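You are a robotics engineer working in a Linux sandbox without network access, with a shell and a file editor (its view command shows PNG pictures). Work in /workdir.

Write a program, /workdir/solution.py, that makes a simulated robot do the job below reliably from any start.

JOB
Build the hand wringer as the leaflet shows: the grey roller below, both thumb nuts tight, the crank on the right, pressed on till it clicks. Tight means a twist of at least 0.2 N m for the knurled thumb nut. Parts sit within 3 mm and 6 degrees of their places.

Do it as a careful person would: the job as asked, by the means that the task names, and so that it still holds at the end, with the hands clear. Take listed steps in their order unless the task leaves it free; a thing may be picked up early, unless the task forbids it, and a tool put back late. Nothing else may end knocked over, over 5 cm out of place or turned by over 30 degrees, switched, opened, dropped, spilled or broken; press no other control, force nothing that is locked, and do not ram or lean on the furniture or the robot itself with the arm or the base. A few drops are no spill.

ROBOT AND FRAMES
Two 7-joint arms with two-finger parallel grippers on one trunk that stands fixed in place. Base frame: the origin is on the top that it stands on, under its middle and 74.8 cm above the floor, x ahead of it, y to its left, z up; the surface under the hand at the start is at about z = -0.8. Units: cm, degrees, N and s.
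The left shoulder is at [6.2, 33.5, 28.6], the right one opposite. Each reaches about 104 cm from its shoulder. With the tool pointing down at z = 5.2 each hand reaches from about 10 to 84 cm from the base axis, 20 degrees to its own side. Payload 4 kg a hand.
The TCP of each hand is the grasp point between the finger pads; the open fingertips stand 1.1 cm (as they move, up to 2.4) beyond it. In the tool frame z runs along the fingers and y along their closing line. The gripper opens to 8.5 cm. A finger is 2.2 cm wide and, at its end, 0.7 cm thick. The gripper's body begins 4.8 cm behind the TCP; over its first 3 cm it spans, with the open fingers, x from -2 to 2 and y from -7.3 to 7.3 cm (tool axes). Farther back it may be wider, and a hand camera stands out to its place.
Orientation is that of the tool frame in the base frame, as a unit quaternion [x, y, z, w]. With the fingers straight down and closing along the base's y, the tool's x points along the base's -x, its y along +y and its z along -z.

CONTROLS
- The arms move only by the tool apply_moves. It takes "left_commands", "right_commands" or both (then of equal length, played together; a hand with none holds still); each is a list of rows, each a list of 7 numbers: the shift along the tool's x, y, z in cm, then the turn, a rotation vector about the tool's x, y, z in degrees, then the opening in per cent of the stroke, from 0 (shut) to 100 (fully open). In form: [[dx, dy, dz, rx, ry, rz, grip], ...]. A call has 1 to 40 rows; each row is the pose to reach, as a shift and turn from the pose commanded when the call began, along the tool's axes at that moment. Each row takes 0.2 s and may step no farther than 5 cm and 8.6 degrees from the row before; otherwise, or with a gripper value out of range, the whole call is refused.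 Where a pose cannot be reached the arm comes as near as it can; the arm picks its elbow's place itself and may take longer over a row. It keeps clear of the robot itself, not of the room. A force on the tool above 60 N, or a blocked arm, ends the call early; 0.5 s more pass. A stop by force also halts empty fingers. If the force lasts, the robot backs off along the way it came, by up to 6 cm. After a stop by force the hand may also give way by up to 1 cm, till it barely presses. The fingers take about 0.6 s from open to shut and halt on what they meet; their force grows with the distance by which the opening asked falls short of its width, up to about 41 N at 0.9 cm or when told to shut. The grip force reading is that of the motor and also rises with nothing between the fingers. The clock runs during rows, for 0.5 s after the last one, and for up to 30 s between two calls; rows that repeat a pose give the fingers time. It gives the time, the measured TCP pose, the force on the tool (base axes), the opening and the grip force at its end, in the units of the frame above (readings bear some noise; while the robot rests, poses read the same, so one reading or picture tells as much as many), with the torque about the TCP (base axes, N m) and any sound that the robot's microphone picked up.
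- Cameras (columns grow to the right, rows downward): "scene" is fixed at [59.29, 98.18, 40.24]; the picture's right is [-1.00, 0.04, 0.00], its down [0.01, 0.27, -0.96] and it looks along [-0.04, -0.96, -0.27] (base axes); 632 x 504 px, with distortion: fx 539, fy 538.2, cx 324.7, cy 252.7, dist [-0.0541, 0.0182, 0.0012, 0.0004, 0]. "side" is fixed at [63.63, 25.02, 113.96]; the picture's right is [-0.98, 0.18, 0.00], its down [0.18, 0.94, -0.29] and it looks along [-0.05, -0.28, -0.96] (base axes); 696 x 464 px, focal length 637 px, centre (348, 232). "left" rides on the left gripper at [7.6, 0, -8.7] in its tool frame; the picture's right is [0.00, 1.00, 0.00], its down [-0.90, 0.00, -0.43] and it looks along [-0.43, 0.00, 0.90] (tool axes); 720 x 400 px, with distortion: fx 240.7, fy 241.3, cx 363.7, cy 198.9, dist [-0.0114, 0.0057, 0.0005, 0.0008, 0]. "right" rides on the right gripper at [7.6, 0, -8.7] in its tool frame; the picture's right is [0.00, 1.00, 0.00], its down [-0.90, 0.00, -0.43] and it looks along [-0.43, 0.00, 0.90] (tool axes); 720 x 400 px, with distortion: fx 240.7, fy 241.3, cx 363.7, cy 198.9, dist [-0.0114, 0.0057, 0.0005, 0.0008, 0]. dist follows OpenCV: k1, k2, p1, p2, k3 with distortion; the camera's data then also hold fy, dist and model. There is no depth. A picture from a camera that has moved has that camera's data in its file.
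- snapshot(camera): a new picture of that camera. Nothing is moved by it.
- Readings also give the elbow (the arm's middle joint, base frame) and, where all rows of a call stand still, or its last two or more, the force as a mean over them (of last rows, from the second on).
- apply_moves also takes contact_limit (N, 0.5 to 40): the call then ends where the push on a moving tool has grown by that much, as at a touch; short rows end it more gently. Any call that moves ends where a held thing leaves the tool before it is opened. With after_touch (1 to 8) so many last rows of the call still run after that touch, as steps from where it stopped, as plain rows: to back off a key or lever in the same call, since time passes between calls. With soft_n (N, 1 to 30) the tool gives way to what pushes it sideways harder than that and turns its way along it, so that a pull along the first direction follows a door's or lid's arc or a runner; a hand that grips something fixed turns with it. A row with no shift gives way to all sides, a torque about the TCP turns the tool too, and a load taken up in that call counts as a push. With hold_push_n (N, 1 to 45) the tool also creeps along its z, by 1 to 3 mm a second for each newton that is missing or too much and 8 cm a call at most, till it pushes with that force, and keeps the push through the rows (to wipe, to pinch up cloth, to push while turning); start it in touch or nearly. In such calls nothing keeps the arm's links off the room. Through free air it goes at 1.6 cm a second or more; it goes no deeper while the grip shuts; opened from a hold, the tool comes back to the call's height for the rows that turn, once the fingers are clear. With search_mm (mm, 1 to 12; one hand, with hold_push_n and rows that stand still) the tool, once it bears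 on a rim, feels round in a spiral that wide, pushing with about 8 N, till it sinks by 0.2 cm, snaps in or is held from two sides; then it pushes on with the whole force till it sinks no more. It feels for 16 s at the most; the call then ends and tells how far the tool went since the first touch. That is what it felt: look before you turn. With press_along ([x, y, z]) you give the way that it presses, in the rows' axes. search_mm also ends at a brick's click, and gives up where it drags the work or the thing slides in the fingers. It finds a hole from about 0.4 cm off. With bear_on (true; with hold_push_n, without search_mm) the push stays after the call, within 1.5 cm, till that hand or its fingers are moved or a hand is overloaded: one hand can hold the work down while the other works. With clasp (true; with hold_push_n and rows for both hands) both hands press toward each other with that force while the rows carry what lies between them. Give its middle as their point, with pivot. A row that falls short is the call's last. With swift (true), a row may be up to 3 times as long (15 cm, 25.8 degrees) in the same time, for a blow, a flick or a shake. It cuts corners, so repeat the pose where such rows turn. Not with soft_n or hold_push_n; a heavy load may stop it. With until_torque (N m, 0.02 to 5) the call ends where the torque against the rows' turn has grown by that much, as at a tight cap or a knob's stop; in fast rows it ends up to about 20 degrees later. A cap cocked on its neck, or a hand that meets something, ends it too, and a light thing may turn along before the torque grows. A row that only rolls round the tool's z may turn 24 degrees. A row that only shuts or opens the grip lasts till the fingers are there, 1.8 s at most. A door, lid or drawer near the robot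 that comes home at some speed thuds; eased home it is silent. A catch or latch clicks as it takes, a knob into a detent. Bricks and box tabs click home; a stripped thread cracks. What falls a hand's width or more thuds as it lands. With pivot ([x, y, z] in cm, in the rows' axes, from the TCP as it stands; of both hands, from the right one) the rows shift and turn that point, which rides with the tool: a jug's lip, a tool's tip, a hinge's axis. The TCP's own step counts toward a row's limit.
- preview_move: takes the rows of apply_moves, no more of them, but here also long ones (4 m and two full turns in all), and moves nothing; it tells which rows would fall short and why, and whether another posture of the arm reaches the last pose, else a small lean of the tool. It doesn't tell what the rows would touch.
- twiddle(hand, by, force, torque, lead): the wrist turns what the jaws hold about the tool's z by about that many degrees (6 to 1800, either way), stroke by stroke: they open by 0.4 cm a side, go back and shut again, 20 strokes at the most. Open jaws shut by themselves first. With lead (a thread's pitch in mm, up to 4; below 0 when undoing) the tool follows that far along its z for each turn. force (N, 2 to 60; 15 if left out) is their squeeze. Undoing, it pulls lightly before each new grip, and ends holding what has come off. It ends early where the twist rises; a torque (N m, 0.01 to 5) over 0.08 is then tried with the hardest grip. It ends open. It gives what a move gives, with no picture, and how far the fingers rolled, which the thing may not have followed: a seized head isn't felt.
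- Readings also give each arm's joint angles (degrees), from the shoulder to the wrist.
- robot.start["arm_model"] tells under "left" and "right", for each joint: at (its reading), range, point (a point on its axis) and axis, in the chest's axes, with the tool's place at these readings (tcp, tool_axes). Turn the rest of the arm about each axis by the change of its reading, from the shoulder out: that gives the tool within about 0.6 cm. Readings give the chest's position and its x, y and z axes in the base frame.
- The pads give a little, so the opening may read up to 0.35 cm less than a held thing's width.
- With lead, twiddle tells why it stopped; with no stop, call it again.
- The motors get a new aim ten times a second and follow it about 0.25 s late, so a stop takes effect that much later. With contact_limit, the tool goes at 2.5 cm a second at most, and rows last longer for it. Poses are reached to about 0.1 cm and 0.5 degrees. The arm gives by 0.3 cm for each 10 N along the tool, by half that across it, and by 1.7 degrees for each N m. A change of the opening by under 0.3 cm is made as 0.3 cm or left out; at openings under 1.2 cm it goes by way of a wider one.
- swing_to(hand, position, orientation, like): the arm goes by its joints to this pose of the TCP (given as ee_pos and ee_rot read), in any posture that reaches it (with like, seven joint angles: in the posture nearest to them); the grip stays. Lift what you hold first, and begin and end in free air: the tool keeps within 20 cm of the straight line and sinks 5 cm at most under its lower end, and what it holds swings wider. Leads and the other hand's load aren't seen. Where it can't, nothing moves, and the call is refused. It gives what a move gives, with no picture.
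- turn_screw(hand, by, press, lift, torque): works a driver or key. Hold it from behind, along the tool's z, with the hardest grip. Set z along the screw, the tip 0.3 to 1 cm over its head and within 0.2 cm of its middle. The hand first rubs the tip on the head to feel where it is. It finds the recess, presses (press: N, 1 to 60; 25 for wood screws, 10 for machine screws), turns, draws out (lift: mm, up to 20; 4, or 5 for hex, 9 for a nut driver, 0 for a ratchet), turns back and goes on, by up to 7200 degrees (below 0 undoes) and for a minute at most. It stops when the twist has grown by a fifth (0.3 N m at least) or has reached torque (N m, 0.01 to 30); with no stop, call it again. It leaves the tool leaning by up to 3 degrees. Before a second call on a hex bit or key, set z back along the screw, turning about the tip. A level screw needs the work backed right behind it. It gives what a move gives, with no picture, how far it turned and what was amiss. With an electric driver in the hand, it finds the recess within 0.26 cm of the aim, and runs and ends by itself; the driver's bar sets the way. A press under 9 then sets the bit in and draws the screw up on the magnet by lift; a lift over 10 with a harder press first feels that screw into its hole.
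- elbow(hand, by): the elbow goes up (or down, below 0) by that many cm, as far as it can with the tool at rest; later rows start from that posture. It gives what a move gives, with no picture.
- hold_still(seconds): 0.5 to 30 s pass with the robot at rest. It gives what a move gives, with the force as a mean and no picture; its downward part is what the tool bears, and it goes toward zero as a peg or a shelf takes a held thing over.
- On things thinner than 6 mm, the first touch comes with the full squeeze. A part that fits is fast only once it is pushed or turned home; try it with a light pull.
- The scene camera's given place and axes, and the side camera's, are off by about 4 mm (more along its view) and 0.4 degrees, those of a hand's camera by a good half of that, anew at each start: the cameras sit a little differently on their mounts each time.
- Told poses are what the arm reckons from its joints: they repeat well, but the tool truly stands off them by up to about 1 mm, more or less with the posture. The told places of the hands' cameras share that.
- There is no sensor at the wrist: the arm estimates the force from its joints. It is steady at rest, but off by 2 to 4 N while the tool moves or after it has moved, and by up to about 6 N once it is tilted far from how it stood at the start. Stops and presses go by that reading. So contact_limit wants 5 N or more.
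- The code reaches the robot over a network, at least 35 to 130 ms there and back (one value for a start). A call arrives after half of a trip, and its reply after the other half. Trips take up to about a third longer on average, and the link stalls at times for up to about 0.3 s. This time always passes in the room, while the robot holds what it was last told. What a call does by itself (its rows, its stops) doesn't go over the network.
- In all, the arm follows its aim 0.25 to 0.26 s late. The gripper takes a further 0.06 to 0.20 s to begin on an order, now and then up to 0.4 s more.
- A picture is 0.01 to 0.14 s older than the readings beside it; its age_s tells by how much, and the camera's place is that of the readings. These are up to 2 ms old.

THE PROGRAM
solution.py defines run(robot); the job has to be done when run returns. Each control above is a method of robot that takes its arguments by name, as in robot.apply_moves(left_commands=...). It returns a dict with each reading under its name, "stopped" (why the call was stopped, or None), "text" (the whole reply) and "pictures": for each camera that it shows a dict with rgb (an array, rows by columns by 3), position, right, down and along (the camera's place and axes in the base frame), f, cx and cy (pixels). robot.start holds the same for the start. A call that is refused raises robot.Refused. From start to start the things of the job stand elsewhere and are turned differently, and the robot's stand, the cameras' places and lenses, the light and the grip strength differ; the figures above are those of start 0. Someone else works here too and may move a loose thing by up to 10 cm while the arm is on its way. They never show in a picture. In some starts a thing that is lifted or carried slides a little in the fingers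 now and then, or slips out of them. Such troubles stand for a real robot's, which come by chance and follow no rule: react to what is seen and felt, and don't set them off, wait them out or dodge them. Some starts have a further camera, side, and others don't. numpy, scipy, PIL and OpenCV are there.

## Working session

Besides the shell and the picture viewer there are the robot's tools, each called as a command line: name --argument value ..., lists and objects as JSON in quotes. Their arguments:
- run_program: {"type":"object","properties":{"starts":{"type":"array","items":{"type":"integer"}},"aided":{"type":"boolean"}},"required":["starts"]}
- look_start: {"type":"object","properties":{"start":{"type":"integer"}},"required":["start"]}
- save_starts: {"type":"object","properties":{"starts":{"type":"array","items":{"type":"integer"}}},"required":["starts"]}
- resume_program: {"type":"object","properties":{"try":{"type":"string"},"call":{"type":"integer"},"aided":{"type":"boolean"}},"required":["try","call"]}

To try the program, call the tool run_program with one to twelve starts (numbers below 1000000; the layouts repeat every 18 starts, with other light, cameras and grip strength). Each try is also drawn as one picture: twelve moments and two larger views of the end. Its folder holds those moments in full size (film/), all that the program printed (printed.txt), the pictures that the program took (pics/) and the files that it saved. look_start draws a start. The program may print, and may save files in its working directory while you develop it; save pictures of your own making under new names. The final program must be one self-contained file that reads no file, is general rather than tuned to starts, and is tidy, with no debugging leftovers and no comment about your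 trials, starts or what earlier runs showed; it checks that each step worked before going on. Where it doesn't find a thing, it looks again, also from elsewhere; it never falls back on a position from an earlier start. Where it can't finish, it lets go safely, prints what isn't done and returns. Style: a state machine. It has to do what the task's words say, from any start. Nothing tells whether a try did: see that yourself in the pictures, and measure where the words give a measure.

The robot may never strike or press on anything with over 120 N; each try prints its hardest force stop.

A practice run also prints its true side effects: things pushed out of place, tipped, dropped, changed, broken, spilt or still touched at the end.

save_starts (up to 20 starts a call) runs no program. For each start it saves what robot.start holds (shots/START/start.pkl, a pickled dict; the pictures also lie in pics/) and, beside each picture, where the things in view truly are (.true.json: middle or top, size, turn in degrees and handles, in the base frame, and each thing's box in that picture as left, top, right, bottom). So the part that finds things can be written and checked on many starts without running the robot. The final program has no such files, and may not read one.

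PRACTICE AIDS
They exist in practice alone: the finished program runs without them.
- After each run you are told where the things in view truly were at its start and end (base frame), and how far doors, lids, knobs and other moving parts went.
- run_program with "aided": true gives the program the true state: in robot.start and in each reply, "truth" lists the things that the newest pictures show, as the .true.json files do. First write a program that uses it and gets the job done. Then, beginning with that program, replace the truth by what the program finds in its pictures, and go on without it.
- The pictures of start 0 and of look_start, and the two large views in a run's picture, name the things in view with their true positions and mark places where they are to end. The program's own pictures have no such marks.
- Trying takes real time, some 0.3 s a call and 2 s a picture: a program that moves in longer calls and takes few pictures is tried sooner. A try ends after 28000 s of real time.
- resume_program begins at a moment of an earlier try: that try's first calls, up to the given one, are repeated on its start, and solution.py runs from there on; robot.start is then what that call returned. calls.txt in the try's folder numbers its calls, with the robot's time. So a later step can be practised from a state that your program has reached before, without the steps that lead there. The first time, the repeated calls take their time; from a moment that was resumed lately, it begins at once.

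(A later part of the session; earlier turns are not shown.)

```bash
cd /workdir && cat src/55_plan.py src/10_kin.py
```

```text
# ---------------------------------------------------------------- choosing grasps

# A way to pinch a part: axes whose y is the closing line, how wide it is there, where, how far the fingertips reach
# past that point, how unwelcome that pinch is, and whether the part can be fitted with it.
Pinch = namedtuple("Pinch", "axes width centre overlap cost fitting")
ALONG_X, ALONG_Y, ALONG_Z = turn("z", 90), np.eye(4), turn("x", 90)
ASKEW = lying("x", -20, 20)
ROLLER_PINCHES = [Pinch(ALONG_Y, 4.0, (x, 0, 0), 0.9, abs(x) / 4, True) for x in (-3.5, -2, 0, 2, 3.5)]
PINCHES = {
    "liner": [Pinch(ALONG_X, 2.3, (0, 0, 6.9), 0.8, 0, True),
              *(Pinch(ALONG_X, 2.3, (0, 0, z), 0.8, 0.2, False) for z in (1.3, 4.1)),
              *(Pinch(ALONG_Y, 3.4, (0, 0, z), 0.2, 1, False) for z in (1.3, 6.9)),
              Pinch(ALONG_Y, 3.4, (0, 0, 4.1), 0.3, 0.5, False),
              *(Pinch(axes @ skew, width + 0.3, (0, 0, 4.1), 0.0, 5, False)
                for axes, width in ((ALONG_X, 2.3), (ALONG_Y, 3.4)) for skew in lying("z", -15, 15))],
    "block": [Pinch(ALONG_X, 2.3, (0, 0, 2.48), 0.5, 0, True), Pinch(ALONG_Y, 3.4, (0, 0, 2.48), 0.4, 0.5, False),
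              *(Pinch(axes, 0.95, (0, 0, 4.4), 0.5, 1.5, False) for axes in lying("z", 0, 45, 90, 135))],
    "spring": [Pinch(ALONG_X, 1.9, (0, 0, 1.3), 0.7, 0, True), Pinch(ALONG_X, 1.9, (0, 0, 1.1), 0.0, 1, False)],
    "nut": [Pinch(ALONG_X, 2.58, (0, 0, 1.15), 0.65, 0, True), Pinch(ALONG_X, 2.58, (0, 0, 1.2), 0.3, 1, False)],
    "bar": [*(Pinch(ALONG_Y, 1.6, (x, 0, 1.7), overlap, abs(x) / 8 + cost, True)
              for x in (-2.5, 0, 2.5) for overlap, cost in ((0.7, 0), (0.2, 1))),
            *(Pinch(skew, 2.1, (0, 0, 1.8), 0.3, 4, False) for skew in ASKEW),
            Pinch(ALONG_Y, 2.0, (0, 0, 0.4), 0.5, 1, False), Pinch(ALONG_Z, 2.32, (0, 0, 1.16), 0.6, 1, False)],
    "grey roller": ROLLER_PINCHES,
    "yellow roller": ROLLER_PINCHES,
    "crank": [Pinch(ALONG_Z, 2.36, (2.15, 0, 0), 0.65, 0, True), Pinch(ALONG_Z, 2.36, (1.9, 0, 0), 0.2, 1, True),
              *(Pinch(ALONG_Z @ skew, 2.36, (2.15, 0, 0), 0.3, 2, True) for skew in ASKEW),
              Pinch(ALONG_Y, 2.36, (1.4, 0, 0), 0.5, 0, True), Pinch(ALONG_X, 0.78, (0.39, 0, -3.0), 0.4, 1, False)],
}
PARKING_RESTS = {"liner": lying("x", 0, 90) + lying("y", 90), "nut": lying("x", 0, 90), "bar": lying("x", 0, 90),
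                 "crank": RESTS["crank"][0] + lying("y", -90)}
FINGER_PLAY, STROKE = 0.8, 180

Grasp = namedtuple("Grasp", "tool pinch")
Transfer = namedtuple("Transfer", "cost hand thing grasp start goal fitting")


@functools.cache
def grasps(kind):
    """All tool poses, in a part's axes, in which only the finger pads meet it."""
    itself, found = Obstacles([Thing(kind, np.eye(4))]), []
    for pinch, flip, angle in itertools.product(PINCHES[kind], (0, 180), range(-180, 180, 15)):
        tool = (shift(*pinch.centre) @ pinch.axes @ turn("z", flip) @ DOWN @ turn("y", angle)
                @ shift(z=pinch.overlap - fingertip(pinch.width)))
        way_in = [tool @ shift(z=-back) for back in range(4)]
        if itself.tool_clearance(way_in, hand_spheres(pinch.width + 0.5)).min() > 0.12:
            found.append(Grasp(tool, pinch))
    return found


def twins(kind):
    """Turns that leave a part looking the same."""
    about_z = [turn("z", angle) for angle in range(0, 360, 15 if kind in ROUND else 180)]
    if kind == "spring":
        return about_z + [shift(z=2.2) @ turn("x", 180) @ twin for twin in about_z]
    if kind.endswith("roller"):
        return [twin @ roll for twin in about_z[:1 + (kind == "grey roller")] for roll in lying("x", 0, -12, 12)]
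    return about_z[:1] if kind == "crank" else about_z


class Planner:
    """Finds the hand and grasp that take a part to its seat, by way of a place on the board where that is needed."""

    REGRASP, STAND_OFF = 6.0, 6.0

    def __init__(self, scene, arms):
        self.scene, self.arms = scene, arms
        self.failures = []

    def plan_any(self, things, seat):
        return min((self.plan(thing, seat) for thing in things), key=lambda transfer: transfer.cost)

    def plan(self, thing, seat, held=None):
        """The next transfer of a thing toward its seat; held is the transfer under way, if it is in the fingers."""
        ways = grasps(thing.kind) + ([held.grasp] if held else [])
        picking, starts = self._costs(thing, ways, [thing.pose])
        if held:
            picking[:] = np.inf
            picking[0, -1, HANDS.index(held.hand)] = 0
        fitting, goals = self._costs(thing, ways, self.scene.frame.pose @ seated_poses(seat), seat)
        direct = self._cheapest(thing, ways, picking + fitting, starts, inverse(self.scene.frame.pose) @ goals, True)
        if direct.cost < picking.min() + fitting.min() + self.REGRASP:
            return direct
        parking, parks = self._costs(thing, ways, self._parks(thing))
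        extra = self.REGRASP * (2 if thing.kind.endswith("roller") else 1)
        onward = fitting.min(axis=0)
        for _ in range(2):
            from_park = parking + (parking + onward).min(axis=(1, 2), keepdims=True) + extra
            onward = np.minimum(onward, from_park.min(axis=0))
        return min(direct, self._cheapest(thing, ways, picking + from_park, starts, parks, False), key=lambda t: t.cost)

    def laying(self, hand, load):
        """The tool pose that lays a load lowest on a roomy spot of the board, however it sits in the fingers."""
        spheres, tools, heights = np.vstack([load, hand_spheres(self.arms.opening(hand) + FINGER_PLAY)]), [], []
        for spot, yaw, tilt in itertools.product(self._roomy_spots(), range(0, 360, 30), range(-45, 46, 5)):
            tool = turn("z", yaw) @ DOWN @ turn("y", tilt) @ shift(*-load[:, :3].mean(axis=0))
            heights.append((spheres[:, 3] - carry(tool, spheres[:, :3])[:, 2]).max())
            tools.append(spot @ shift(z=heights[-1]) @ tool)
        gaps = Obstacles(self.scene.things()).tool_clearance(tools, spheres)
        return tools[np.argmin(3 * np.array(heights) - 3 * gaps + self.strain(hand, np.array(tools)))]

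    @staticmethod
    def _cheapest(thing, ways, costs, starts, goals, fitting):
        place, way, hand = np.unravel_index(costs.argmin(), costs.shape)
        return Transfer(costs.min(), HANDS[hand], thing, ways[way], starts[0, way, hand], goals[place, way, hand], fitting)

    def _roomy_spots(self, without=None):
        spots = np.array([self.scene.board.pose @ shift(x, y) for x in range(-30, 31, 2) for y in range(-10, 13, 2)])
        room = Obstacles(self.scene.things(without)).tool_clearance(spots, np.array([[0, 0, 1.0, 0], [0, 0, 9, 0]]), 10)
        for _ in range(6):
            spot = spots[room.argmax()]
            room[np.linalg.norm(spots[:, :3, 3] - spot[:3, 3], axis=1) < 10] = -np.inf
            yield spot

    def _parks(self, thing):
        """Poses in which the thing could rest at the roomiest spots of the board."""
        return [spot @ place for spot in self._roomy_spots(thing) for rest in PARKING_RESTS.get(thing.kind, [np.eye(4)])
                for place in resting(thing.kind, rest, np.arange(0, 360, 30))]

    def _costs(self, thing, ways, places, seat=None):
        """The cost of holding the thing by (place, grasp, hand), and the twin pose of the place that goes with it."""
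        scene, poses = self.scene, np.array(places)[:, None] @ twins(thing.kind)
        tools = poses[:, :, None] @ [grasp.tool for grasp in ways]
        raised, rolled, steep = np.moveaxis(np.degrees(np.arcsin(np.clip(tools[..., 2, :3], -1, 1))), -1, 0)
        slant = 90 + steep
        costs = np.where(slant < 63, (slant / 35) ** 2 + np.abs(rolled) / 12, np.inf) + [g.pinch.cost for g in ways]
        things, ground = Obstacles(scene.things(thing), scene.unexplored()), Obstacles(boxes=scene.ground())
        if seat:
            long = thing.shape.radius > 8
            costs += np.abs(raised - 22 * long) / (15 if long else 60)
            costs[..., [not grasp.pinch.fitting for grasp in ways]] = np.inf
            costs[(slant > 1) & (seat.kind == "nut")] = np.inf
            away = scene.frame.pose[:3, :3] @ way_out(seat) * hover_distance(seat)
        else:
            away = 3 * UP
            if len(places) > 1:
                costs[things.tool_clearance(places, thing.shape.spheres(np.eye(4))) < 1] = np.inf
        widths = np.array([grasp.pinch.width for grasp in ways])
        for width in set(widths):
            chosen = np.isfinite(costs) & (widths == width)
            spheres = hand_spheres(width + FINGER_PLAY)
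            spheres[spheres[:, 2] < -9, 3] += 1.5 if seat and seat.kind == "crank" else 0.6
            costs[chosen] += self._tightness(ground.tool_clearance(tools[chosen], spheres, 0.6), 0.18, 0.6)
            chosen &= np.isfinite(costs)
            path = [shift(*(share * away)) @ tools[chosen] for share in np.linspace(0, 1, 8 if seat else 1)]
            path += [tools[chosen] @ shift(z=-back) for back in (2, 4, self.STAND_OFF)]
            costs[chosen] += self._tightness(np.min([things.tool_clearance(p, spheres, 1) for p in path], axis=0), 0.1, 1)
        chosen, both = np.isfinite(costs), np.stack([costs, costs], axis=-1)
        path = (shift(*away) @ tools[chosen], tools[chosen] @ shift(z=-self.STAND_OFF))
        for index, hand in enumerate(HANDS):
            kinematics = self.arms.kinematics[hand]
            both[chosen, index] += np.max([self.strain(hand, tools[chosen]), *map(kinematics.strain, path)], axis=0)
            if seat and seat.kind == "nut":
                wrist = kinematics.signs[6] * kinematics.postures(tools[chosen], (0,))[0][:, 0, 6]
                both[chosen, index] += np.abs(wrist + STROKE / 2) / 20
            if seat and seat.kind == "crank" and hand == self.backing_hand():
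                both[..., index] = np.inf
        return both.min(axis=1), poses[np.arange(len(poses))[:, None, None], both.argmin(axis=1)]

    @staticmethod
    def _tightness(gaps, least, ample):
        return np.where(gaps >= least, 2 * (ample - gaps) / (ample - least), np.inf)

    def strain(self, hand, tools):
        """How hard tool poses are to reach past the tall things and the other arm; those that failed count more."""
        kinematics, idle = self.arms.kinematics[hand], other(hand)
        costs = kinematics.strain(tools)
        within = np.isfinite(costs)
        centres, radii = kinematics.spheres(kinematics.postures(tools[within], (0,))[0][:, 0], NO_SPHERES)
        resting_arm = [(shift(x, y, 60), (7, 7, 25)) for x, y, _ in (self.arms.kinematics[idle].shoulder, AT_REST[idle][:3, 3])]
        tall = Obstacles([thing for thing in self.scene.things() if thing.shape.high[2] > 15], resting_arm)
        across = -centres[:, -1, 1] * np.sign(kinematics.shoulder[1])
        costs[within] += self._tightness(tall.clearance(centres, radii, 5), 0.8, 5) + np.maximum(across, 0) / 20
        for failed in (tool for failed_hand, tool in self.failures if failed_hand == hand):
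            alike = (tools[:, :3, :3] * failed[:3, :3]).sum(axis=(1, 2)) > 1 + 2 * np.cos(np.radians(20))
            costs += 5 * (alike & (np.linalg.norm(tools[:, :3, 3] - failed[:3, 3], axis=1) < 3))
        return costs

    def backing_hand(self):
        """The hand on the frame's left, which takes the push on the crank."""
        return min(HANDS, key=lambda hand: self.arms.kinematics[hand].shoulder @ self.scene.frame.pose[:3, 0])

    def backstop(self):
        """The easiest pose in which the backing hand's shut fingers stand against the left end of the crank's shaft."""
        hand, frame = self.backing_hand(), self.scene.frame.pose
        tools = frame @ [shift(-10.9, 0, 7.9) @ turn("x", sway) @ turn("y", -tilt) @ DOWN @ shift(0.8, 0, -fingertip(0))
                         @ turn("z", roll) for sway, tilt, roll
                         in lattice(np.arange(-60, 61, 15), np.arange(20, 71, 10), np.arange(0, 360, 90))]
        kinematics, spheres = self.arms.kinematics[hand], hand_spheres(0)
        around = Obstacles(self.scene.things(), self.scene.ground() + self.scene.unexplored())
        between = Obstacles(spheres=self.arms.body(other(hand))).clearance(
            *kinematics.spheres(kinematics.postures(tools, (0,))[0][:, 0], spheres), 6)
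        costs = (np.maximum(self.strain(hand, tools), self.strain(hand, shift(*(-4 * frame[:3, 0])) @ tools))
                 + self._tightness(between, 1.5, 6) + np.abs(tools[:, :3, 2] @ frame[:3, 1])
                 + self._tightness(around.tool_clearance(tools, spheres[spheres[:, 2] < -1.5]), 0.6, 3))
        if np.isinf(costs.min()):
            raise Setback("no hand can back the frame up")
        return tools[costs.argmin()]

# ---------------------------------------------------------------- arm and gripper models

FULL_OPENING = 8.5


def fingertip(opening):
    """How far the fingertips stand beyond the TCP; they swing on parallel links."""
    return np.sqrt(5.75 ** 2 - (3.7 - (FULL_OPENING - opening) / 2) ** 2) - 3.3


def hand_spheres(opening):
    """Spheres (x, y, z, radius) in the tool frame that cover fingers, palm, camera and wrist."""
    half, tip = opening / 2, fingertip(opening)
    crank = np.radians(39 - 46 * opening / FULL_OPENING)
    knuckle = np.array([3.06 + 3.17 * np.cos(crank), -8.4 + 3.17 * np.sin(crank)])
    heel = np.array([half + 2.4, tip - 5.2])
    quarter = [(x, half + radius, tip - back, radius) for x in (0.25, 0.75)
               for back, radius in ((0.33, 0.36), (0.9, 0.38), (1.5, 0.42), (2.2, 0.48), (3.0, 0.55))]
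    quarter += [(0.8, half + 1.0, tip - 4.5, 1.0), (1.1, half / 2 + 1.0, tip - 6.8, 0.9), (1.8, 2.0, -8.6, 2.2)]
    quarter += [(0.6, *(heel + share * (knuckle - heel)), 0.95) for share in (0, 0.33, 0.67, 1)]
    spheres = [(sx * x, sy * y, z, r) for x, y, z, r in quarter for sx in (-1, 1) for sy in (-1, 1)]
    spheres += [(x, y, z, 1.9) for x, z in ((7.2, -10.4), (9.1, -9.5)) for y in (-1.0, 1.0)]
    spheres += [(-4.4, y, z, 1.4) for z in (-9.05, -10.9) for y in (-0.8, 0.8)]
    spheres += [(0, 0, z, 4.7) for z in (-13, -17, -22, -27)]
    spheres += [(5.6, y, -15.8, 2.8) for y in (-3, 0, 3)] + [(4.5, 0, -19, 3.0), (0, 0, -31, 6.0)]
    return np.array(spheres)


class Kinematics:
    """One seven-joint arm: shoulder, elbow and wrist, with the joints' axes along z and y by turns."""

    def __init__(self, model, chest):
        self.limits = np.array(model["range"], float)
        self.points, self.axes = np.zeros((7, 3)), np.zeros((7, 3))
        moved = chest
        for i, (point, axis, at) in enumerate(zip(model["point"], model["axis"], model["at"])):
            self.points[i], self.axes[i] = carry(moved, point), moved[:3, :3] @ unit(axis)
            back = nudge([0, 0, 0, *(unit(axis) * np.radians(-at))])
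            moved = moved @ shift(*point) @ back @ inverse(shift(*point))
        self.home = moved @ pose(Rotation.from_matrix(np.array(model["tool_axes"]).T).as_matrix(), model["tcp"])
        self.skews = np.cross(np.eye(3), self.axes[:, None, :])
        self.signs = np.sign(self.axes.sum(axis=1))
        self.shoulder = np.array([*self.points[0, :2], self.points[1, 2]])
        self.upper, self.fore, self.hand = np.diff([*self.points[[1, 3, 5], 2], self.home[2, 3]])

    def forward(self, joints):
        """Tool poses, and the joints' points and axes, for rows of joint angles."""
        angles = np.radians(np.atleast_2d(joints))[:, :, None, None]
        links = np.zeros((len(angles), 7, 4, 4))
        links[..., :3, :3] = np.eye(3) + np.sin(angles) * self.skews + (1 - np.cos(angles)) * (self.skews @ self.skews)
        links[..., :3, 3] = self.points - (links[..., :3, :3] @ self.points[..., None])[..., 0]
        links[..., 3, 3] = 1
        for i in range(1, 7):
            links[:, i] = links[:, i - 1] @ links[:, i]
        points = (links[..., :3, :3] @ self.points[..., None])[..., 0] + links[..., :3, 3]
        return links[:, 6] @ self.home, points, (links[..., :3, :3] @ self.axes[..., None])[..., 0]

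    def slack(self, joints):
        """Degrees left to the nearest joint end; a nearly straight elbow counts as an end."""
        room = np.minimum(joints - self.limits[:, 0], self.limits[:, 1] - joints).min(axis=-1)
        return np.minimum(room, (joints[..., 3] - 12) / 1.5)

    def postures(self, tools, swivels=(0, -25, 25, -50, 50)):
        """Near-exact joint angles (tool, posture, joint) and each posture's awkwardness."""
        tools = np.reshape(tools, (-1, 4, 4))
        reach = tools[:, :3, 3] - self.hand * tools[:, :3, 2] - self.shoulder
        length = np.minimum(np.linalg.norm(reach, axis=1), self.upper + self.fore - 1e-3)[:, None, None]
        along = unit(reach)[:, None]
        side = unit(np.cross([0, 0, 1], along))
        swivel = np.radians(swivels)[None, :, None]
        out = np.cos(swivel) * np.cross(along, side) + np.sin(swivel) * side
        cosine = np.clip((length ** 2 + self.upper ** 2 - self.fore ** 2) / (2 * length * self.upper), -1, 1)
        upper = cosine * along + np.sqrt(1 - cosine ** 2) * out
        fore = unit(length * along - self.upper * upper)
        hinge = np.cross(out, along)
        bend = np.arccos(np.clip((upper * fore).sum(-1, keepdims=True), -1, 1))
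        upper_axes, fore_axes = (np.stack([np.cross(hinge, z), hinge, z], axis=-1) for z in (upper, fore))
        wrist_axes = np.swapaxes(fore_axes, -1, -2) @ (tools[:, :3, :3] @ self.home[:3, :3].T)[:, None]
        found, awkward = [], []
        for shoulder_way, wrist_way in itertools.product((1, -1), repeat=2):
            found.append(np.concatenate([self._zyz(upper_axes, shoulder_way), bend,
                                         self._zyz(wrist_axes, wrist_way)], axis=-1))
            rolled = np.degrees(np.abs(found[-1][..., [2, 4]]))
            awkward.append(np.abs(swivels) / 25 + np.maximum(rolled - 90, 0).sum(-1) / 20)
        return np.degrees(np.concatenate(found, axis=1)) * self.signs, np.concatenate(awkward, axis=1)

    @staticmethod
    def _zyz(axes, way):
        return np.stack([np.arctan2(way * axes[..., 1, 2], way * axes[..., 0, 2]),
                         way * np.arccos(np.clip(axes[..., 2, 2], -1, 1)),
                         np.arctan2(way * axes[..., 2, 1], -way * axes[..., 2, 0])], axis=-1)

    def strain(self, tools):
        """A cost for each tool pose: near 0 where it is easily reached, infinite where it is not."""
        joints, awkward = self.postures(tools)
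        slack = self.slack(joints)
        return np.where(slack > 3, awkward + np.maximum(15 - slack, 0) / 4, np.inf).min(axis=1)

    def follow(self, joints, tools):
        """The postures that the arm takes along a row of tool poses, or None where it would fall short."""
        joints, taken = np.array(joints, float), []
        for tool in tools:
            for _ in range(10):
                (now,), (points,), (axes,) = self.forward(joints)
                twist = tool[:3, :3] @ now[:3, :3].T
                error = np.r_[(tool[:3, 3] - now[:3, 3]) / 100, (twist - twist.T)[[2, 0, 1], [1, 2, 0]] / 2]
                if np.abs(error).max() < 1e-3:
                    break
                jacobian = np.vstack([np.cross(axes, now[:3, 3] - points).T / 100, axes.T])
                step = np.degrees(jacobian.T @ np.linalg.solve(jacobian @ jacobian.T + 1e-5 * np.eye(6), error))
                joints = joints + step * min(1.0, 8 / np.abs(step).max())
            else:
                return None
            taken.append(joints)
        taken = np.array(taken)
        return taken if (self.slack(taken) > min(0.5, self.slack(taken[0]) - 0.1)).all() else None

    def spheres(self, joints, on_tool):
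        """Centres (posture, sphere, xyz) and radii of spheres over the links and what rides on the tool."""
        tools, points, _ = self.forward(joints)
        links = [points[:, a] + share * (points[:, b] - points[:, a])
                 for a, b in ((1, 3), (3, 5)) for share in (0.2, 0.4, 0.6, 0.8, 1.0)][1:]
        centres = on_tool[:, :3] @ np.swapaxes(tools[:, :3, :3], 1, 2) + tools[:, None, :3, 3]
        return np.concatenate([centres, np.stack(links, axis=1)], axis=1), np.r_[on_tool[:, 3], [5.5] * len(links)]


class Obstacles:
    """Things, boxes (a pose and half sizes) and spheres that a moving arm has to keep clear of."""

    def __init__(self, things=(), boxes=(), spheres=()):
        self.boxes = [(inverse(t.pose @ shift(*t.shape.middle)), t.shape.high - t.shape.middle, 0.0, t.shape)
                      for t in things]
        self.boxes += [(inverse(place), np.asarray(half, float), 0.0, None) for place, half in boxes]
        self.boxes += [(shift(-x, -y, -z), np.zeros(3), radius, None) for x, y, z, radius in spheres]

    def clearance(self, centres, radii, enough=3.0):
        """The least gap, up to enough, for each set of spheres."""
        least = np.full(len(centres), float(enough))
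        middles = centres.mean(axis=1)
        spread = (np.linalg.norm(centres - middles[:, None], axis=-1) + radii).max(axis=1)
        for into, half, rounding, shape in self.boxes:
            near = np.flatnonzero(self._gap(carry(into, middles), half) - rounding - spread < least)
            if len(near):
                local, sizes = carry(into, centres[near].reshape(-1, 3)), np.tile(radii, len(near)) + rounding
                gaps = self._gap(local, half) - sizes
                close = gaps < enough
                if shape is not None and close.any():
                    gaps[close] = shape.distances(local[close] + shape.middle) - sizes[close]
                least[near] = np.minimum(least[near], gaps.reshape(len(near), -1).min(axis=1))
        return least

    def tool_clearance(self, tools, spheres, enough=3.0):
        tools = np.reshape(tools, (-1, 4, 4))
        centres = spheres[:, :3] @ np.swapaxes(tools[:, :3, :3], 1, 2) + tools[:, None, :3, 3]
        return self.clearance(centres, spheres[:, 3], enough)

    @staticmethod
    def _gap(points, half):
        x, y, z = (np.abs(points) - half).T
        outside = np.sqrt(np.maximum(x, 0) ** 2 + np.maximum(y, 0) ** 2 + np.maximum(z, 0) ** 2)
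        return outside + np.minimum(np.maximum(np.maximum(x, y), z), 0)
```

```bash
cd /workdir && sed -n 1,270p src/60_builder.py
```

```text
# ---------------------------------------------------------------- the state machine

class Builder:
    """Each state is a method that does one step, checks it and returns the next state."""

    PATIENCE = 12
    TOUCH = 8.0
    STIFFNESS = 20.0

    def __init__(self, robot):
        self.arms = Arms(robot)
        self.scene = Scene([self.arms.kinematics[hand].shoulder for hand in HANDS])
        self.planner = Planner(self.scene, self.arms)
        self.scout = Scout(self.scene, self.arms, self.planner)
        self.first_views = [self.arms.view(camera, robot.start["pictures"][camera]) for camera in (*HANDS, "scene")]
        self.seat, self.transfer, self.in_hand, self.sought = SEATS[0], None, None, None
        self.setbacks = self.attempts = self.surveys = 0
        self.backed = self.clicked = False

    def run(self):
        state = self.find_frame
        while state:
            try:
                state = state()
            except Setback as setback:
                print(f"{self.seat.name}: {setback}")
                self.setbacks += 1
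                state = self.recover if self.setbacks < self.PATIENCE else self.give_up

    # ---- finding things

    def find_frame(self):
        if self.scene.find_frame(self.first_views):
            return self.first_survey
        self.setbacks += 3
        return self.look_elsewhere if self.setbacks < self.PATIENCE else self.give_up

    def look_elsewhere(self):
        self.first_views = []
        for hand, side in zip(HANDS, (1, -1)):
            x, y, yaw = self.arms.random.uniform((38, 18, -70), (55, 30, 70))
            obstacles = Obstacles(self.scene.fixed, [(np.eye(4), (200, 200, 27))], self.arms.body(other(hand)))
            self.arms.travel(hand, shift(x, side * y, 34) @ turn("z", yaw) @ DOWN, obstacles, hand_spheres(FULL_OPENING))
        self.first_views = [self.arms.view(camera) for camera in (*HANDS, "scene")]
        return self.find_frame

    def first_survey(self):
        """Looks over the board, and tunes the cameras' colours and mounts to what is known of it."""
        views = self.scout.survey()
        every = views + self.first_views
        for camera in (*HANDS, "scene"):
            self.arms.gains[camera] = 128 / self.scene.board_colour([view for view in every if view.camera == camera])
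        for view in every:
            view.balance(self.arms.gains[view.camera])
        calibrate([self.scene.frame, self.scene.board], [v for v in every if v.camera in HANDS], self.arms.corrections)
        self.scene.find_fixtures(every)
        self.scene.find_parts(views)
        self.surveys += 1
        return self.choose

    def survey(self):
        views = self.scout.survey()
        if not (self.scene.follow_frame(views) or self.scene.find_frame(views)):
            raise Setback("the frame is not to be seen")
        self.scene.loose = []
        self.scene.find_parts(views)
        self.surveys += 1
        if not any(thing.kind == self.seat.kind for thing in self.scene.loose):
            raise Setback("it is not to be seen")
        return self.choose

    def inspect(self):
        """Looks closely where a part was last believed to be: first at that place, then round it."""
        thing, scene = self.sought, self.scene
        x, y, z = carry(inverse(scene.frame.pose), thing.middle)
        if abs(x) < 16 and abs(y) < 6 and z > 2.5 and thing.kind == self.seat.kind:
            if self._found_at_seat(self.scout.inspect(carry(scene.frame.pose, (self.seat.position[0], 0, 11)), 5)):
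                self.sought = None
                return self.choose
        centre, views = carry(scene.frame.pose, (x, y, 1.5)), []
        for radius in (5, 14):
            views += self.scout.inspect(centre, radius)
            known = list(scene.loose)
            scene.find_parts(views, centre, radius + thing.shape.radius)
            for found in [found for found in scene.loose if found not in known]:
                if found.score < FOUND:
                    scene.loose.remove(found)
                found.score = max(found.score, SURE)
            if any(found.kind == thing.kind and found not in known for found in scene.loose):
                break
        else:
            scene.phantoms.append(thing)
        self.sought = None
        return self.choose

    def _found_at_seat(self, views):
        self.scene.follow_frame(views)
        thing = self.scene.find_at_seat(self.seat, views)
        if thing.score < FOUND:
            return False
        thing.score = SURE
        if self._is_home(thing):
            self._done(thing)
        else:
            self.scene.loose.append(thing)
        return True

    def _is_home(self, thing):
        """Whether a part that is seen at its seat needs nothing more; a picture cannot tell that of a nut."""
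        if thing.kind == "crank":
            return self.clicked and thing.score > LIKELY and self._on_its_way(thing.pose)
        return thing.kind != "nut" and self.scene.is_seated(self.seat, thing)

    def choose(self):
        """Takes the leaflet's next step, once every part has been seen well enough."""
        scene = self.scene
        if len(scene.fitted) == len(SEATS):
            return self.finish
        self.seat = next(seat for seat in SEATS if seat not in scene.fitted)
        doubtful = [thing for thing in scene.loose if thing.score < SURE]
        if doubtful:
            return self._lose(doubtful[0])
        parts = [thing for thing in scene.loose if thing.kind == self.seat.kind]
        if not parts or (scene.missing() and self.surveys < 2):
            return self.survey
        parts = [thing for thing in parts if self._on_its_way(thing.pose)] or parts
        self.transfer = self.planner.plan_any(parts, self.seat)
        if np.isinf(self.transfer.cost):
            self._lose(self.transfer.thing)
            raise Setback("no hand can take it as it lies")
        return self.approach

    def _lose(self, thing):
        self.scene.loose = [known for known in self.scene.loose if known is not thing]
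        self.sought, self.in_hand = thing, None
        return self.inspect

    def _on_its_way(self, place):
        out, aside, askew = self.scene.misfit(self.seat, place)
        return -0.5 < out < entry_distance(self.seat) - 0.1 and aside < 0.4 and askew < 14

    # ---- picking up

    def approach(self):
        """Goes to stand off the part and looks whether, and just where, it still lies."""
        _, hand, thing, grasp, start, _, _ = self.transfer
        tool = start @ grasp.tool
        self.scout.rest(other(hand))
        self.scout.go(hand, tool @ shift(z=-Planner.STAND_OFF), self._widest_opening(tool), then=[tool, shift(z=3) @ tool])
        steps = np.linspace(-1, 1, 15)
        seen = search(thing.kind, [self.arms.view(hand)], self.scene.things(thing), [start], lattice(steps, steps, (0,)),
                      (0.5, 0.5, 0.05, 2, 2, 10), slack=2)
        if seen.score < LIKELY:
            return self._lose(thing)
        distance, angle = apart(seen.pose, start)
        thing.pose = seen.pose
        return self.grip if distance < 0.45 and angle < 8 else self.choose

    def _widest_opening(self, tool):
        around = Obstacles(self.scene.things(self.transfer.thing), self.scene.ground())
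        openings = self.transfer.grasp.pinch.width + np.arange(2.0, FINGER_PLAY - 0.1, -0.3)
        gaps = [around.tool_clearance([tool, tool @ shift(z=-2)], hand_spheres(opening), 0.4).min() for opening in openings]
        return openings[np.argmax(gaps)]

    def grip(self):
        _, hand, thing, grasp, _, _, fitting = self.transfer
        tool = thing.pose @ grasp.tool
        way_in = line(self.arms.tool(hand), [tool @ shift(z=-4.5), tool @ shift(z=-1)])
        self.arms.play(hand, way_in + line(way_in[-1], [tool], 0.25), contact_limit=self.TOUCH)
        x, y, z = (inverse(self.arms.tool(hand)) @ tool)[:3, 3]
        if np.linalg.norm([x, y, z]) < 0.35:
            self.arms.set_fingers(hand, 0)
        self._lose(thing)
        if not self._holding():
            self.planner.failures.append((hand, tool))
            raise Setback("the fingers did not close on it as expected")
        self.in_hand, self.sought, self.attempts = shift(x, 0, z) @ inverse(grasp.tool), None, 0
        if not (fitting and self._on_its_way(thing.pose)):
            return self.lift
        goals = [place @ twin for place in seated_poses(self.seat) for twin in twins(thing.kind)]
        nearest = min(goals, key=lambda goal: apart(self.scene.frame.pose @ goal, thing.pose)[1])
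        self.transfer = self.transfer._replace(goal=nearest)
        return self.back_up if thing.kind == "crank" else self.insert

    def _holding(self):
        hand, pinch = self.transfer.hand, self.transfer.grasp.pinch
        return self.arms.asked[hand] == 0 and abs(self.arms.opening(hand) - pinch.width) < (0.35 if pinch.fitting else 0.6)

    def _held(self):
        """The held part where it is now."""
        if not self._holding():
            raise Setback("it slipped out of the fingers")
        self.transfer.thing.pose = self.arms.tool(self.transfer.hand) @ self.in_hand
        return self.transfer.thing

    def lift(self):
        self._draw_clear()
        self.clicked = False
        return self.carry_over

    def _draw_clear(self):
        """Takes the held part straight out of the frame, or off the board."""
        hand, part = self.transfer.hand, self._held()
        x, y, z = carry(inverse(self.scene.frame.pose) @ part.pose, part.shape.corners).T
        out, aside, _ = self.scene.misfit(self.seat, part.pose)
        if aside < 1:
            self._shift_hand(hand, max(hover_distance(self.seat) - out, 0) * self._way_out())
        else:
            in_frame = ((np.abs(x) < 11.5) & (np.abs(y) < 3)).any()
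            self._shift_hand(hand, max((STUD_TOP + 1.5 if in_frame else 6) - z.min(), 0) * UP)

    def _way_out(self):
        return self.scene.frame.pose[:3, :3] @ way_out(self.seat)

    def _shift_hand(self, hand, offset, **options):
        """Moves straight by the offset, or by as much of it as the arm reaches."""
        tool = self.arms.tool(hand)
        for share in (1, 0.75, 0.5, 0.25):
            tools = line(tool, [shift(*(min(share, 0.2) * offset)) @ tool, shift(*(share * offset)) @ tool], 2.0)
            if self.arms.kinematics[hand].follow(self.arms.joints(hand), tools) is not None:
                break
        return self.arms.play(hand, tools, **options)

    # ---- carrying

    def _tool_at(self, out):
        """The tool pose that holds the part so far out of its goal."""
        if not self.transfer.fitting:
            return shift(z=out) @ self.transfer.goal @ inverse(self.in_hand)
        return shift(*(out * self._way_out())) @ self.scene.frame.pose @ self.transfer.goal @ inverse(self.in_hand)

    def _measure(self):
        """Fits the held part and the frame in one picture, so that the camera's own errors cancel."""
        hand, kind, (grasp, pinch) = self.transfer.hand, self._held().kind, self.transfer.grasp
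        views, others = [self.arms.view(hand)], self.scene.things()
        axes = self.arms.tool(hand) @ shift(z=fingertip(pinch.width) - pinch.overlap)
        near, far = np.linspace(-0.2, 0.2, 9), np.linspace(-1.2, 1.2, 25)
        seen = search(kind, views, others, [self.arms.tool(hand) @ inverse(grasp)],
                      lattice(near, near / 2, (0,)) @ axes[:3, :3].T, (0.08, 0.05, 0.06, 0.5, 1.5, 0.5), axes, slack=1)
        slid = search(kind, views, others, axes @ lying("y", *range(-24, 25, 4)) @ inverse(axes) @ seen.pose,
                      lattice(far, (0,), far) @ axes[:3, :3].T, (0.3, 0.03, 0.3, 0.5, 5, 0.5), axes)
        change = np.linalg.norm(slid.middle - seen.middle) + apart(slid.pose, seen.pose)[1] / 25
        if slid.score > seen.score + (0.1 if kind == "spring" else 0.04) * (1 + change):
            seen = slid
        self.in_hand = inverse(self.arms.tool(hand)) @ seen.pose
        if self.transfer.fitting and not self.scene.follow_frame(views, [seen]):
            self.scene.find_frame(views + [self.arms.view(camera) for camera in (other(hand), "scene")])
            raise Setback("the frame is not where it stood")

    def _has_slid(self):
        distance, angle = apart(inverse(self.in_hand), self.transfer.grasp.tool)
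        return distance > 0.35 or angle > 6

    def carry_over(self):
        hand, fitting = self.transfer.hand, self.transfer.fitting
        self.scout.go(hand, self._tool_at(hover_distance(self.seat) if fitting else 3),
                      load=self._held().shape.spheres(self.in_hand), then=[self._tool_at(0)])
        self._measure()
        if self._has_slid():
            return self.replan
        if not fitting:
            return self.set_down
        return self.back_up if self.seat.kind == "crank" else self.align

    def replan(self):
        """Plans anew for the part as it now sits in the fingers."""
        self.transfer = self.transfer._replace(grasp=self.transfer.grasp._replace(tool=inverse(self.in_hand)))
        transfer = self.planner.plan(self._held(), self.seat, self.transfer)
```

```bash
cd /workdir && sed -n 270,520p src/60_builder.py
```

```text
        transfer = self.planner.plan(self._held(), self.seat, self.transfer)
        if np.isinf(transfer.cost):
            return self.lay_down
        self.transfer, self.attempts = transfer, 0
        return self.carry_over

    def lay_down(self):
        """Lays the part on the board as well as it can be, held as it is."""
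        hand, load = self.transfer.hand, self._held().shape.spheres(self.in_hand)
        tool = self.planner.laying(hand, load)
        self.scout.go(hand, shift(z=2) @ tool, load=load, then=[tool])
        self.transfer.thing.pose = tool @ self.in_hand
        self._free_hand()
        return self._lose(self.transfer.thing)

    def set_down(self):
        hand = self.transfer.hand
        way_down = line(self.arms.tool(hand), [self._tool_at(2), self._tool_at(0.5)])
        self.arms.play(hand, way_down + line(way_down[-1], [self._tool_at(-0.3)], 0.1), contact_limit=5)
        part = self._held()
        self._let_go(hand)
        steps = np.linspace(-0.6, 0.6, 9)
        seen = search(part.kind, [self.arms.view(hand)], self.scene.things(), [self.transfer.goal], lattice(steps, steps, (0,)))
        if seen.score < FOUND:
            return self._lose(part)
        seen.score = SURE
        self.scene.loose.append(seen)
        return self.choose

    def _let_go(self, hand):
        self.in_hand = None
        self.arms.set_fingers(hand, self.arms.opening(hand) + FINGER_PLAY)
        self._shift_hand(hand, -Planner.STAND_OFF * self.arms.tool(hand)[:3, 2])

    # ---- putting in place

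    def align(self):
        hand, entry = self.transfer.hand, entry_distance(self.seat)
        if self.seat.kind == "nut":
            self.arms.call("elbow", hand=hand, by=20)
        if self.arms.move(hand, self._tool_at(hover_distance(self.seat) - 1), self._tool_at(entry + 0.5),
                          contact_limit=self.TOUCH):
            raise Setback("it touched something over its seat")
        self._measure()
        return self.insert

    def insert(self):
        """Slides the part in, slowly where it enters and where it lands, until it is felt to bear on its seat."""
        hand, kind, entry = self.transfer.hand, self.seat.kind, entry_distance(self.seat)
        outs = np.r_[np.arange(entry + 0.5, entry - 0.6, -0.15), np.arange(entry - 0.7, 0.6, -0.5)]
        outs = np.r_[outs[outs > 0.5], np.arange(0.4, -0.55, -0.1)]
        way_in = line(self.arms.tool(hand), [self._tool_at(out) for out in outs[outs < max(self._out(), 0) + 0.1]])
        self.arms.play(hand, way_in, contact_limit=self.TOUCH)
        if kind == "nut" or self._out() > 0.5:
            return self.feel
        return self.press if kind == "crank" else self.release

    def feel(self):
        """The part bears on something short of its seat: feels round for the way in; else lifts it and looks again."""
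        hand, tool, out = self.transfer.hand, self.arms.tool(self.transfer.hand), self._out()
        self.attempts += 1
        if self.attempts > 3:
            self.planner.failures.append((hand, self._tool_at(0)))
            self.transfer = self.transfer._replace(grasp=Grasp(None, self.transfer.grasp.pinch._replace(fitting=False)))
            raise Setback(f"it jams {out:.1f} cm short of its seat")
        self.arms.play(hand, [tool], hold_push_n=self.TOUCH, search_mm=4, press_along=(-self._way_out() @ tool[:3, :3]).tolist())
        if self._out() < out - 0.15 or "two sides" in self.arms.reading["text"]:
            tool, aimed = self.arms.tool(hand), self._tool_at(self._out())
            self.in_hand = shift(*((aimed - tool)[:3, 3] @ tool[:3, :3])) @ self.in_hand
            return self.run_down if self.seat.kind == "nut" else self.insert
        self._shift_hand(hand, (entry_distance(self.seat) + 0.5 - self._out()) * self._way_out())
        self._measure()
        return self.insert

    def _out(self):
        return self.scene.misfit(self.seat, self._held().pose)[0]

    def release(self):
        hand, part = self.transfer.hand, self._held()
        self._let_go(hand)
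        seen = self.scene.find_at_seat(self.seat, [self.arms.view(hand)])
        return self._done(seen) if self._is_home(seen) else self._lose(part)

    def _done(self, thing):
        place = inverse(self.scene.frame.pose) @ thing.pose
        self.scene.fitted[self.seat] = min(seated_poses(self.seat), key=lambda seated: apart(seated, place)[1])
        self.setbacks, self.sought = 0, None
        return self.choose

    # ---- the thumb nuts

    def run_down(self):
        """Spins the nut down its stud in strokes, pressing lightly so that the thread takes."""
        hand, width, out = self.transfer.hand, self.arms.opening(self.transfer.hand), self._out()
        self._lose(self._held())
        self._wind_back(width + 1.2)
        rolls, lead = np.r_[np.linspace(0, STROKE, 9), STROKE], THREAD_PITCH * STROKE / 360
        forth = [shift(z=min(roll / 200, 0.15 + lead * roll / STROKE)) @ turn("z", roll) for roll in rolls]
        back = [shift(z=lead) @ turn("z", STROKE - roll) for roll in rolls]
        openings = [width - 0.2] * (len(forth) + 1) + [width + 1.2] * len(back)
        for _ in range(round(min(out, THREAD_RUN) / lead) - 1):
            stopped = self.arms.play(hand, self.arms.tool(hand) @ [*forth, back[0], *back], openings)
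            if stopped:
                raise Setback(f"turning it stopped: {stopped}")
        return self.tighten

    def tighten(self):
        """Turns the nut on until the wrist feels more than the twist asked for, and sees that it is down."""
        hand = self.transfer.hand
        if not any(self._twist(STROKE, 1.25 * TIGHT) for _ in range(8)):
            raise Setback("it does not get tight")
        self._twist(30, 1.9 * TIGHT)
        self._shift_hand(hand, 4 * UP)
        seen = self.scene.find_at_seat(self.seat, [self.arms.view(hand)])
        if not self.scene.is_seated(self.seat, seen):
            raise Setback("it binds before it is down")
        return self._done(seen)

    def _wind_back(self, opening=None):
        """Rolls the open hand back, if the wrist has no room for a stroke."""
        hand, tool = self.transfer.hand, self.arms.tool(self.transfer.hand)
        back = self.arms.kinematics[hand].signs[6] * self.arms.joints(hand)[6] + STROKE / 3
        if back > 60:
            self.arms.play(hand, line(tool, tool @ lying("z", 0, -back / 2, -back), swivel=15), opening)

    def _twist(self, degrees, torque):
        """One stroke; returns whether the twist reached the torque."""
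        hand = self.transfer.hand
        self._wind_back()
        stopped = self.arms.call("twiddle", hand=hand, by=degrees, torque=torque, force=20, lead=10 * THREAD_PITCH)
        self.arms.asked[hand] = self.arms.opening(hand)
        if stopped and "torque asked" not in stopped:
            raise Setback(f"turning it stopped: {stopped}")
        return bool(stopped)

    # ---- the crank

    def back_up(self):
        """Sets the other hand against the far end of the shaft, since the frame stands loose."""
        hand, tool, away = self.planner.backing_hand(), self.planner.backstop(), -self._way_out()
        self.scout.go(hand, shift(*(4 * away)) @ tool, 0, then=[tool])
        self.backed = True
        self.arms.move(hand, shift(*away) @ tool, tool, step=0.5, contact_limit=self.TOUCH)
        return self.insert if self._on_its_way(self._held().pose) else self.align

    def _back_away(self):
        if self.backed:
            self.backed = False
            self._shift_hand(self.planner.backing_hand(), -4 * self._way_out())

    def press(self):
        """Presses ever harder between the two hands until the crank is heard to click, then eases off."""
        self.clicked, self.attempts = any(self._squeeze(push) for push in (8, 14, 19, 24, 28, 32, 36, 40, 43, 45)), 0
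        for _ in range(4):
            if self.arms.force(self.transfer.hand) @ self._way_out() > 6:
                self._squeeze(3)
        self._back_away()
        if not self.clicked:
            raise Setback("it did not click")
        return self.turn_down

    def _squeeze(self, push):
        """Moves both hands along the shaft toward that push; returns whether a click was heard."""
        inward = {self.transfer.hand: -self._way_out(), self.planner.backing_hand(): self._way_out()}
        self.arms.nudge_both({hand: way * min((push + self.arms.force(hand) @ way) / self.STIFFNESS, 0.5)
                              for hand, way in inward.items()})
        return any(sound in str(self.arms.reading.get("heard")) for sound in ("snap", "click"))

    def turn_down(self):
        """Turns the crank by its hub, a grip at a time, until it is seen to hang down as in the leaflet."""
        hand = self.transfer.hand
        crank = self.scene.find_at_seat(self.seat, [self.arms.view(hand)])
        angle = -np.degrees(rotation_vector(inverse(self.scene.frame.pose) @ crank.pose)[0])
        self.attempts += 1
        if abs(angle) < 2 or crank.score < FRAME_KEPT or self.attempts > 8:
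            return self.release
        tool, slid = self.arms.tool(hand), -self._out() * self._way_out()
        self.arms.play(hand, [tool, tool, tool, shift(*slid) @ tool], self.arms.opening(hand) + FINGER_PLAY)
        sways = np.linspace(0, angle, int(abs(angle) / 5) + 2)
        forth = self._arc(sways)
        back = self._arc(-sways[:len(sways) - len(forth) + 1])
        self.arms.play(hand, back)
        self.arms.set_fingers(hand, 0)
        self.arms.play(hand, back[::-1] + forth)
        return self.turn_down

    def _arc(self, sways):
        """Tool poses turned about the shaft by these angles, as far as the arm gets and stays clear."""
        hand, around = self.transfer.hand, self.scout.obstacles(self.transfer.hand)
        kinematics, joints, arc = self.arms.kinematics[hand], [self.arms.joints(hand)], [self.arms.tool(hand)]
        spheres = hand_spheres(self.arms.opening(hand))
        least = min(around.clearance(*kinematics.spheres(joints, spheres))[0] - 0.05, 0.15)
        for tool in (arc[0] @ self.in_hand @ lying("x", *sways) @ inverse(self.in_hand))[1:]:
            joints = kinematics.follow(joints[0], [tool])
            if joints is None or lean(tool) < 135 or around.clearance(*kinematics.spheres(joints, spheres))[0] < least:
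                break
            arc.append(tool)
        return arc

    # ---- trouble and the end

    def recover(self):
        """Gets the hands clear after a setback; goes on with the part if it is still held, else looks for it."""
        self._back_away()
        if self.in_hand is not None and self._holding():
            self._draw_clear()
            return self.replan
        if self.in_hand is not None:
            self.transfer.thing.pose = self.arms.tool(self.transfer.hand) @ self.in_hand
            self._lose(self.transfer.thing)
        if self.transfer and self.sought is self.transfer.thing:
            self._free_hand()
        return self.inspect if self.sought else self.choose if self.surveys else self.first_survey

    def _free_hand(self):
        """Lowers whatever is between the fingers until it bears on something, and lets go."""
        hand = self.transfer.hand
        if self.arms.asked[hand] == 0 and self.arms.opening(hand) > 0.2:
            self._shift_hand(hand, -self.arms.tool(hand)[2, 3] * UP, contact_limit=5)
        self._let_go(hand)

    def give_up(self):
        """Puts down what is still held."""
        with contextlib.suppress(Setback):
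            self._back_away()
            if self.in_hand is not None:
                self._draw_clear()
                self.lay_down()
        with contextlib.suppress(Setback):
            if self.transfer:
                self._free_hand()
        return self.finish

    def finish(self):
        """Takes the hands clear and tells what is not done."""
        for hand in HANDS if self.scene.board else ():
            with contextlib.suppress(Setback):
                self.scout.rest(hand)
        left = [seat.name for seat in SEATS if seat not in self.scene.fitted]
        print("Not done: " + ", ".join(left) if left else "The wringer is built.")


def run(robot):
    Builder(robot).run()
```

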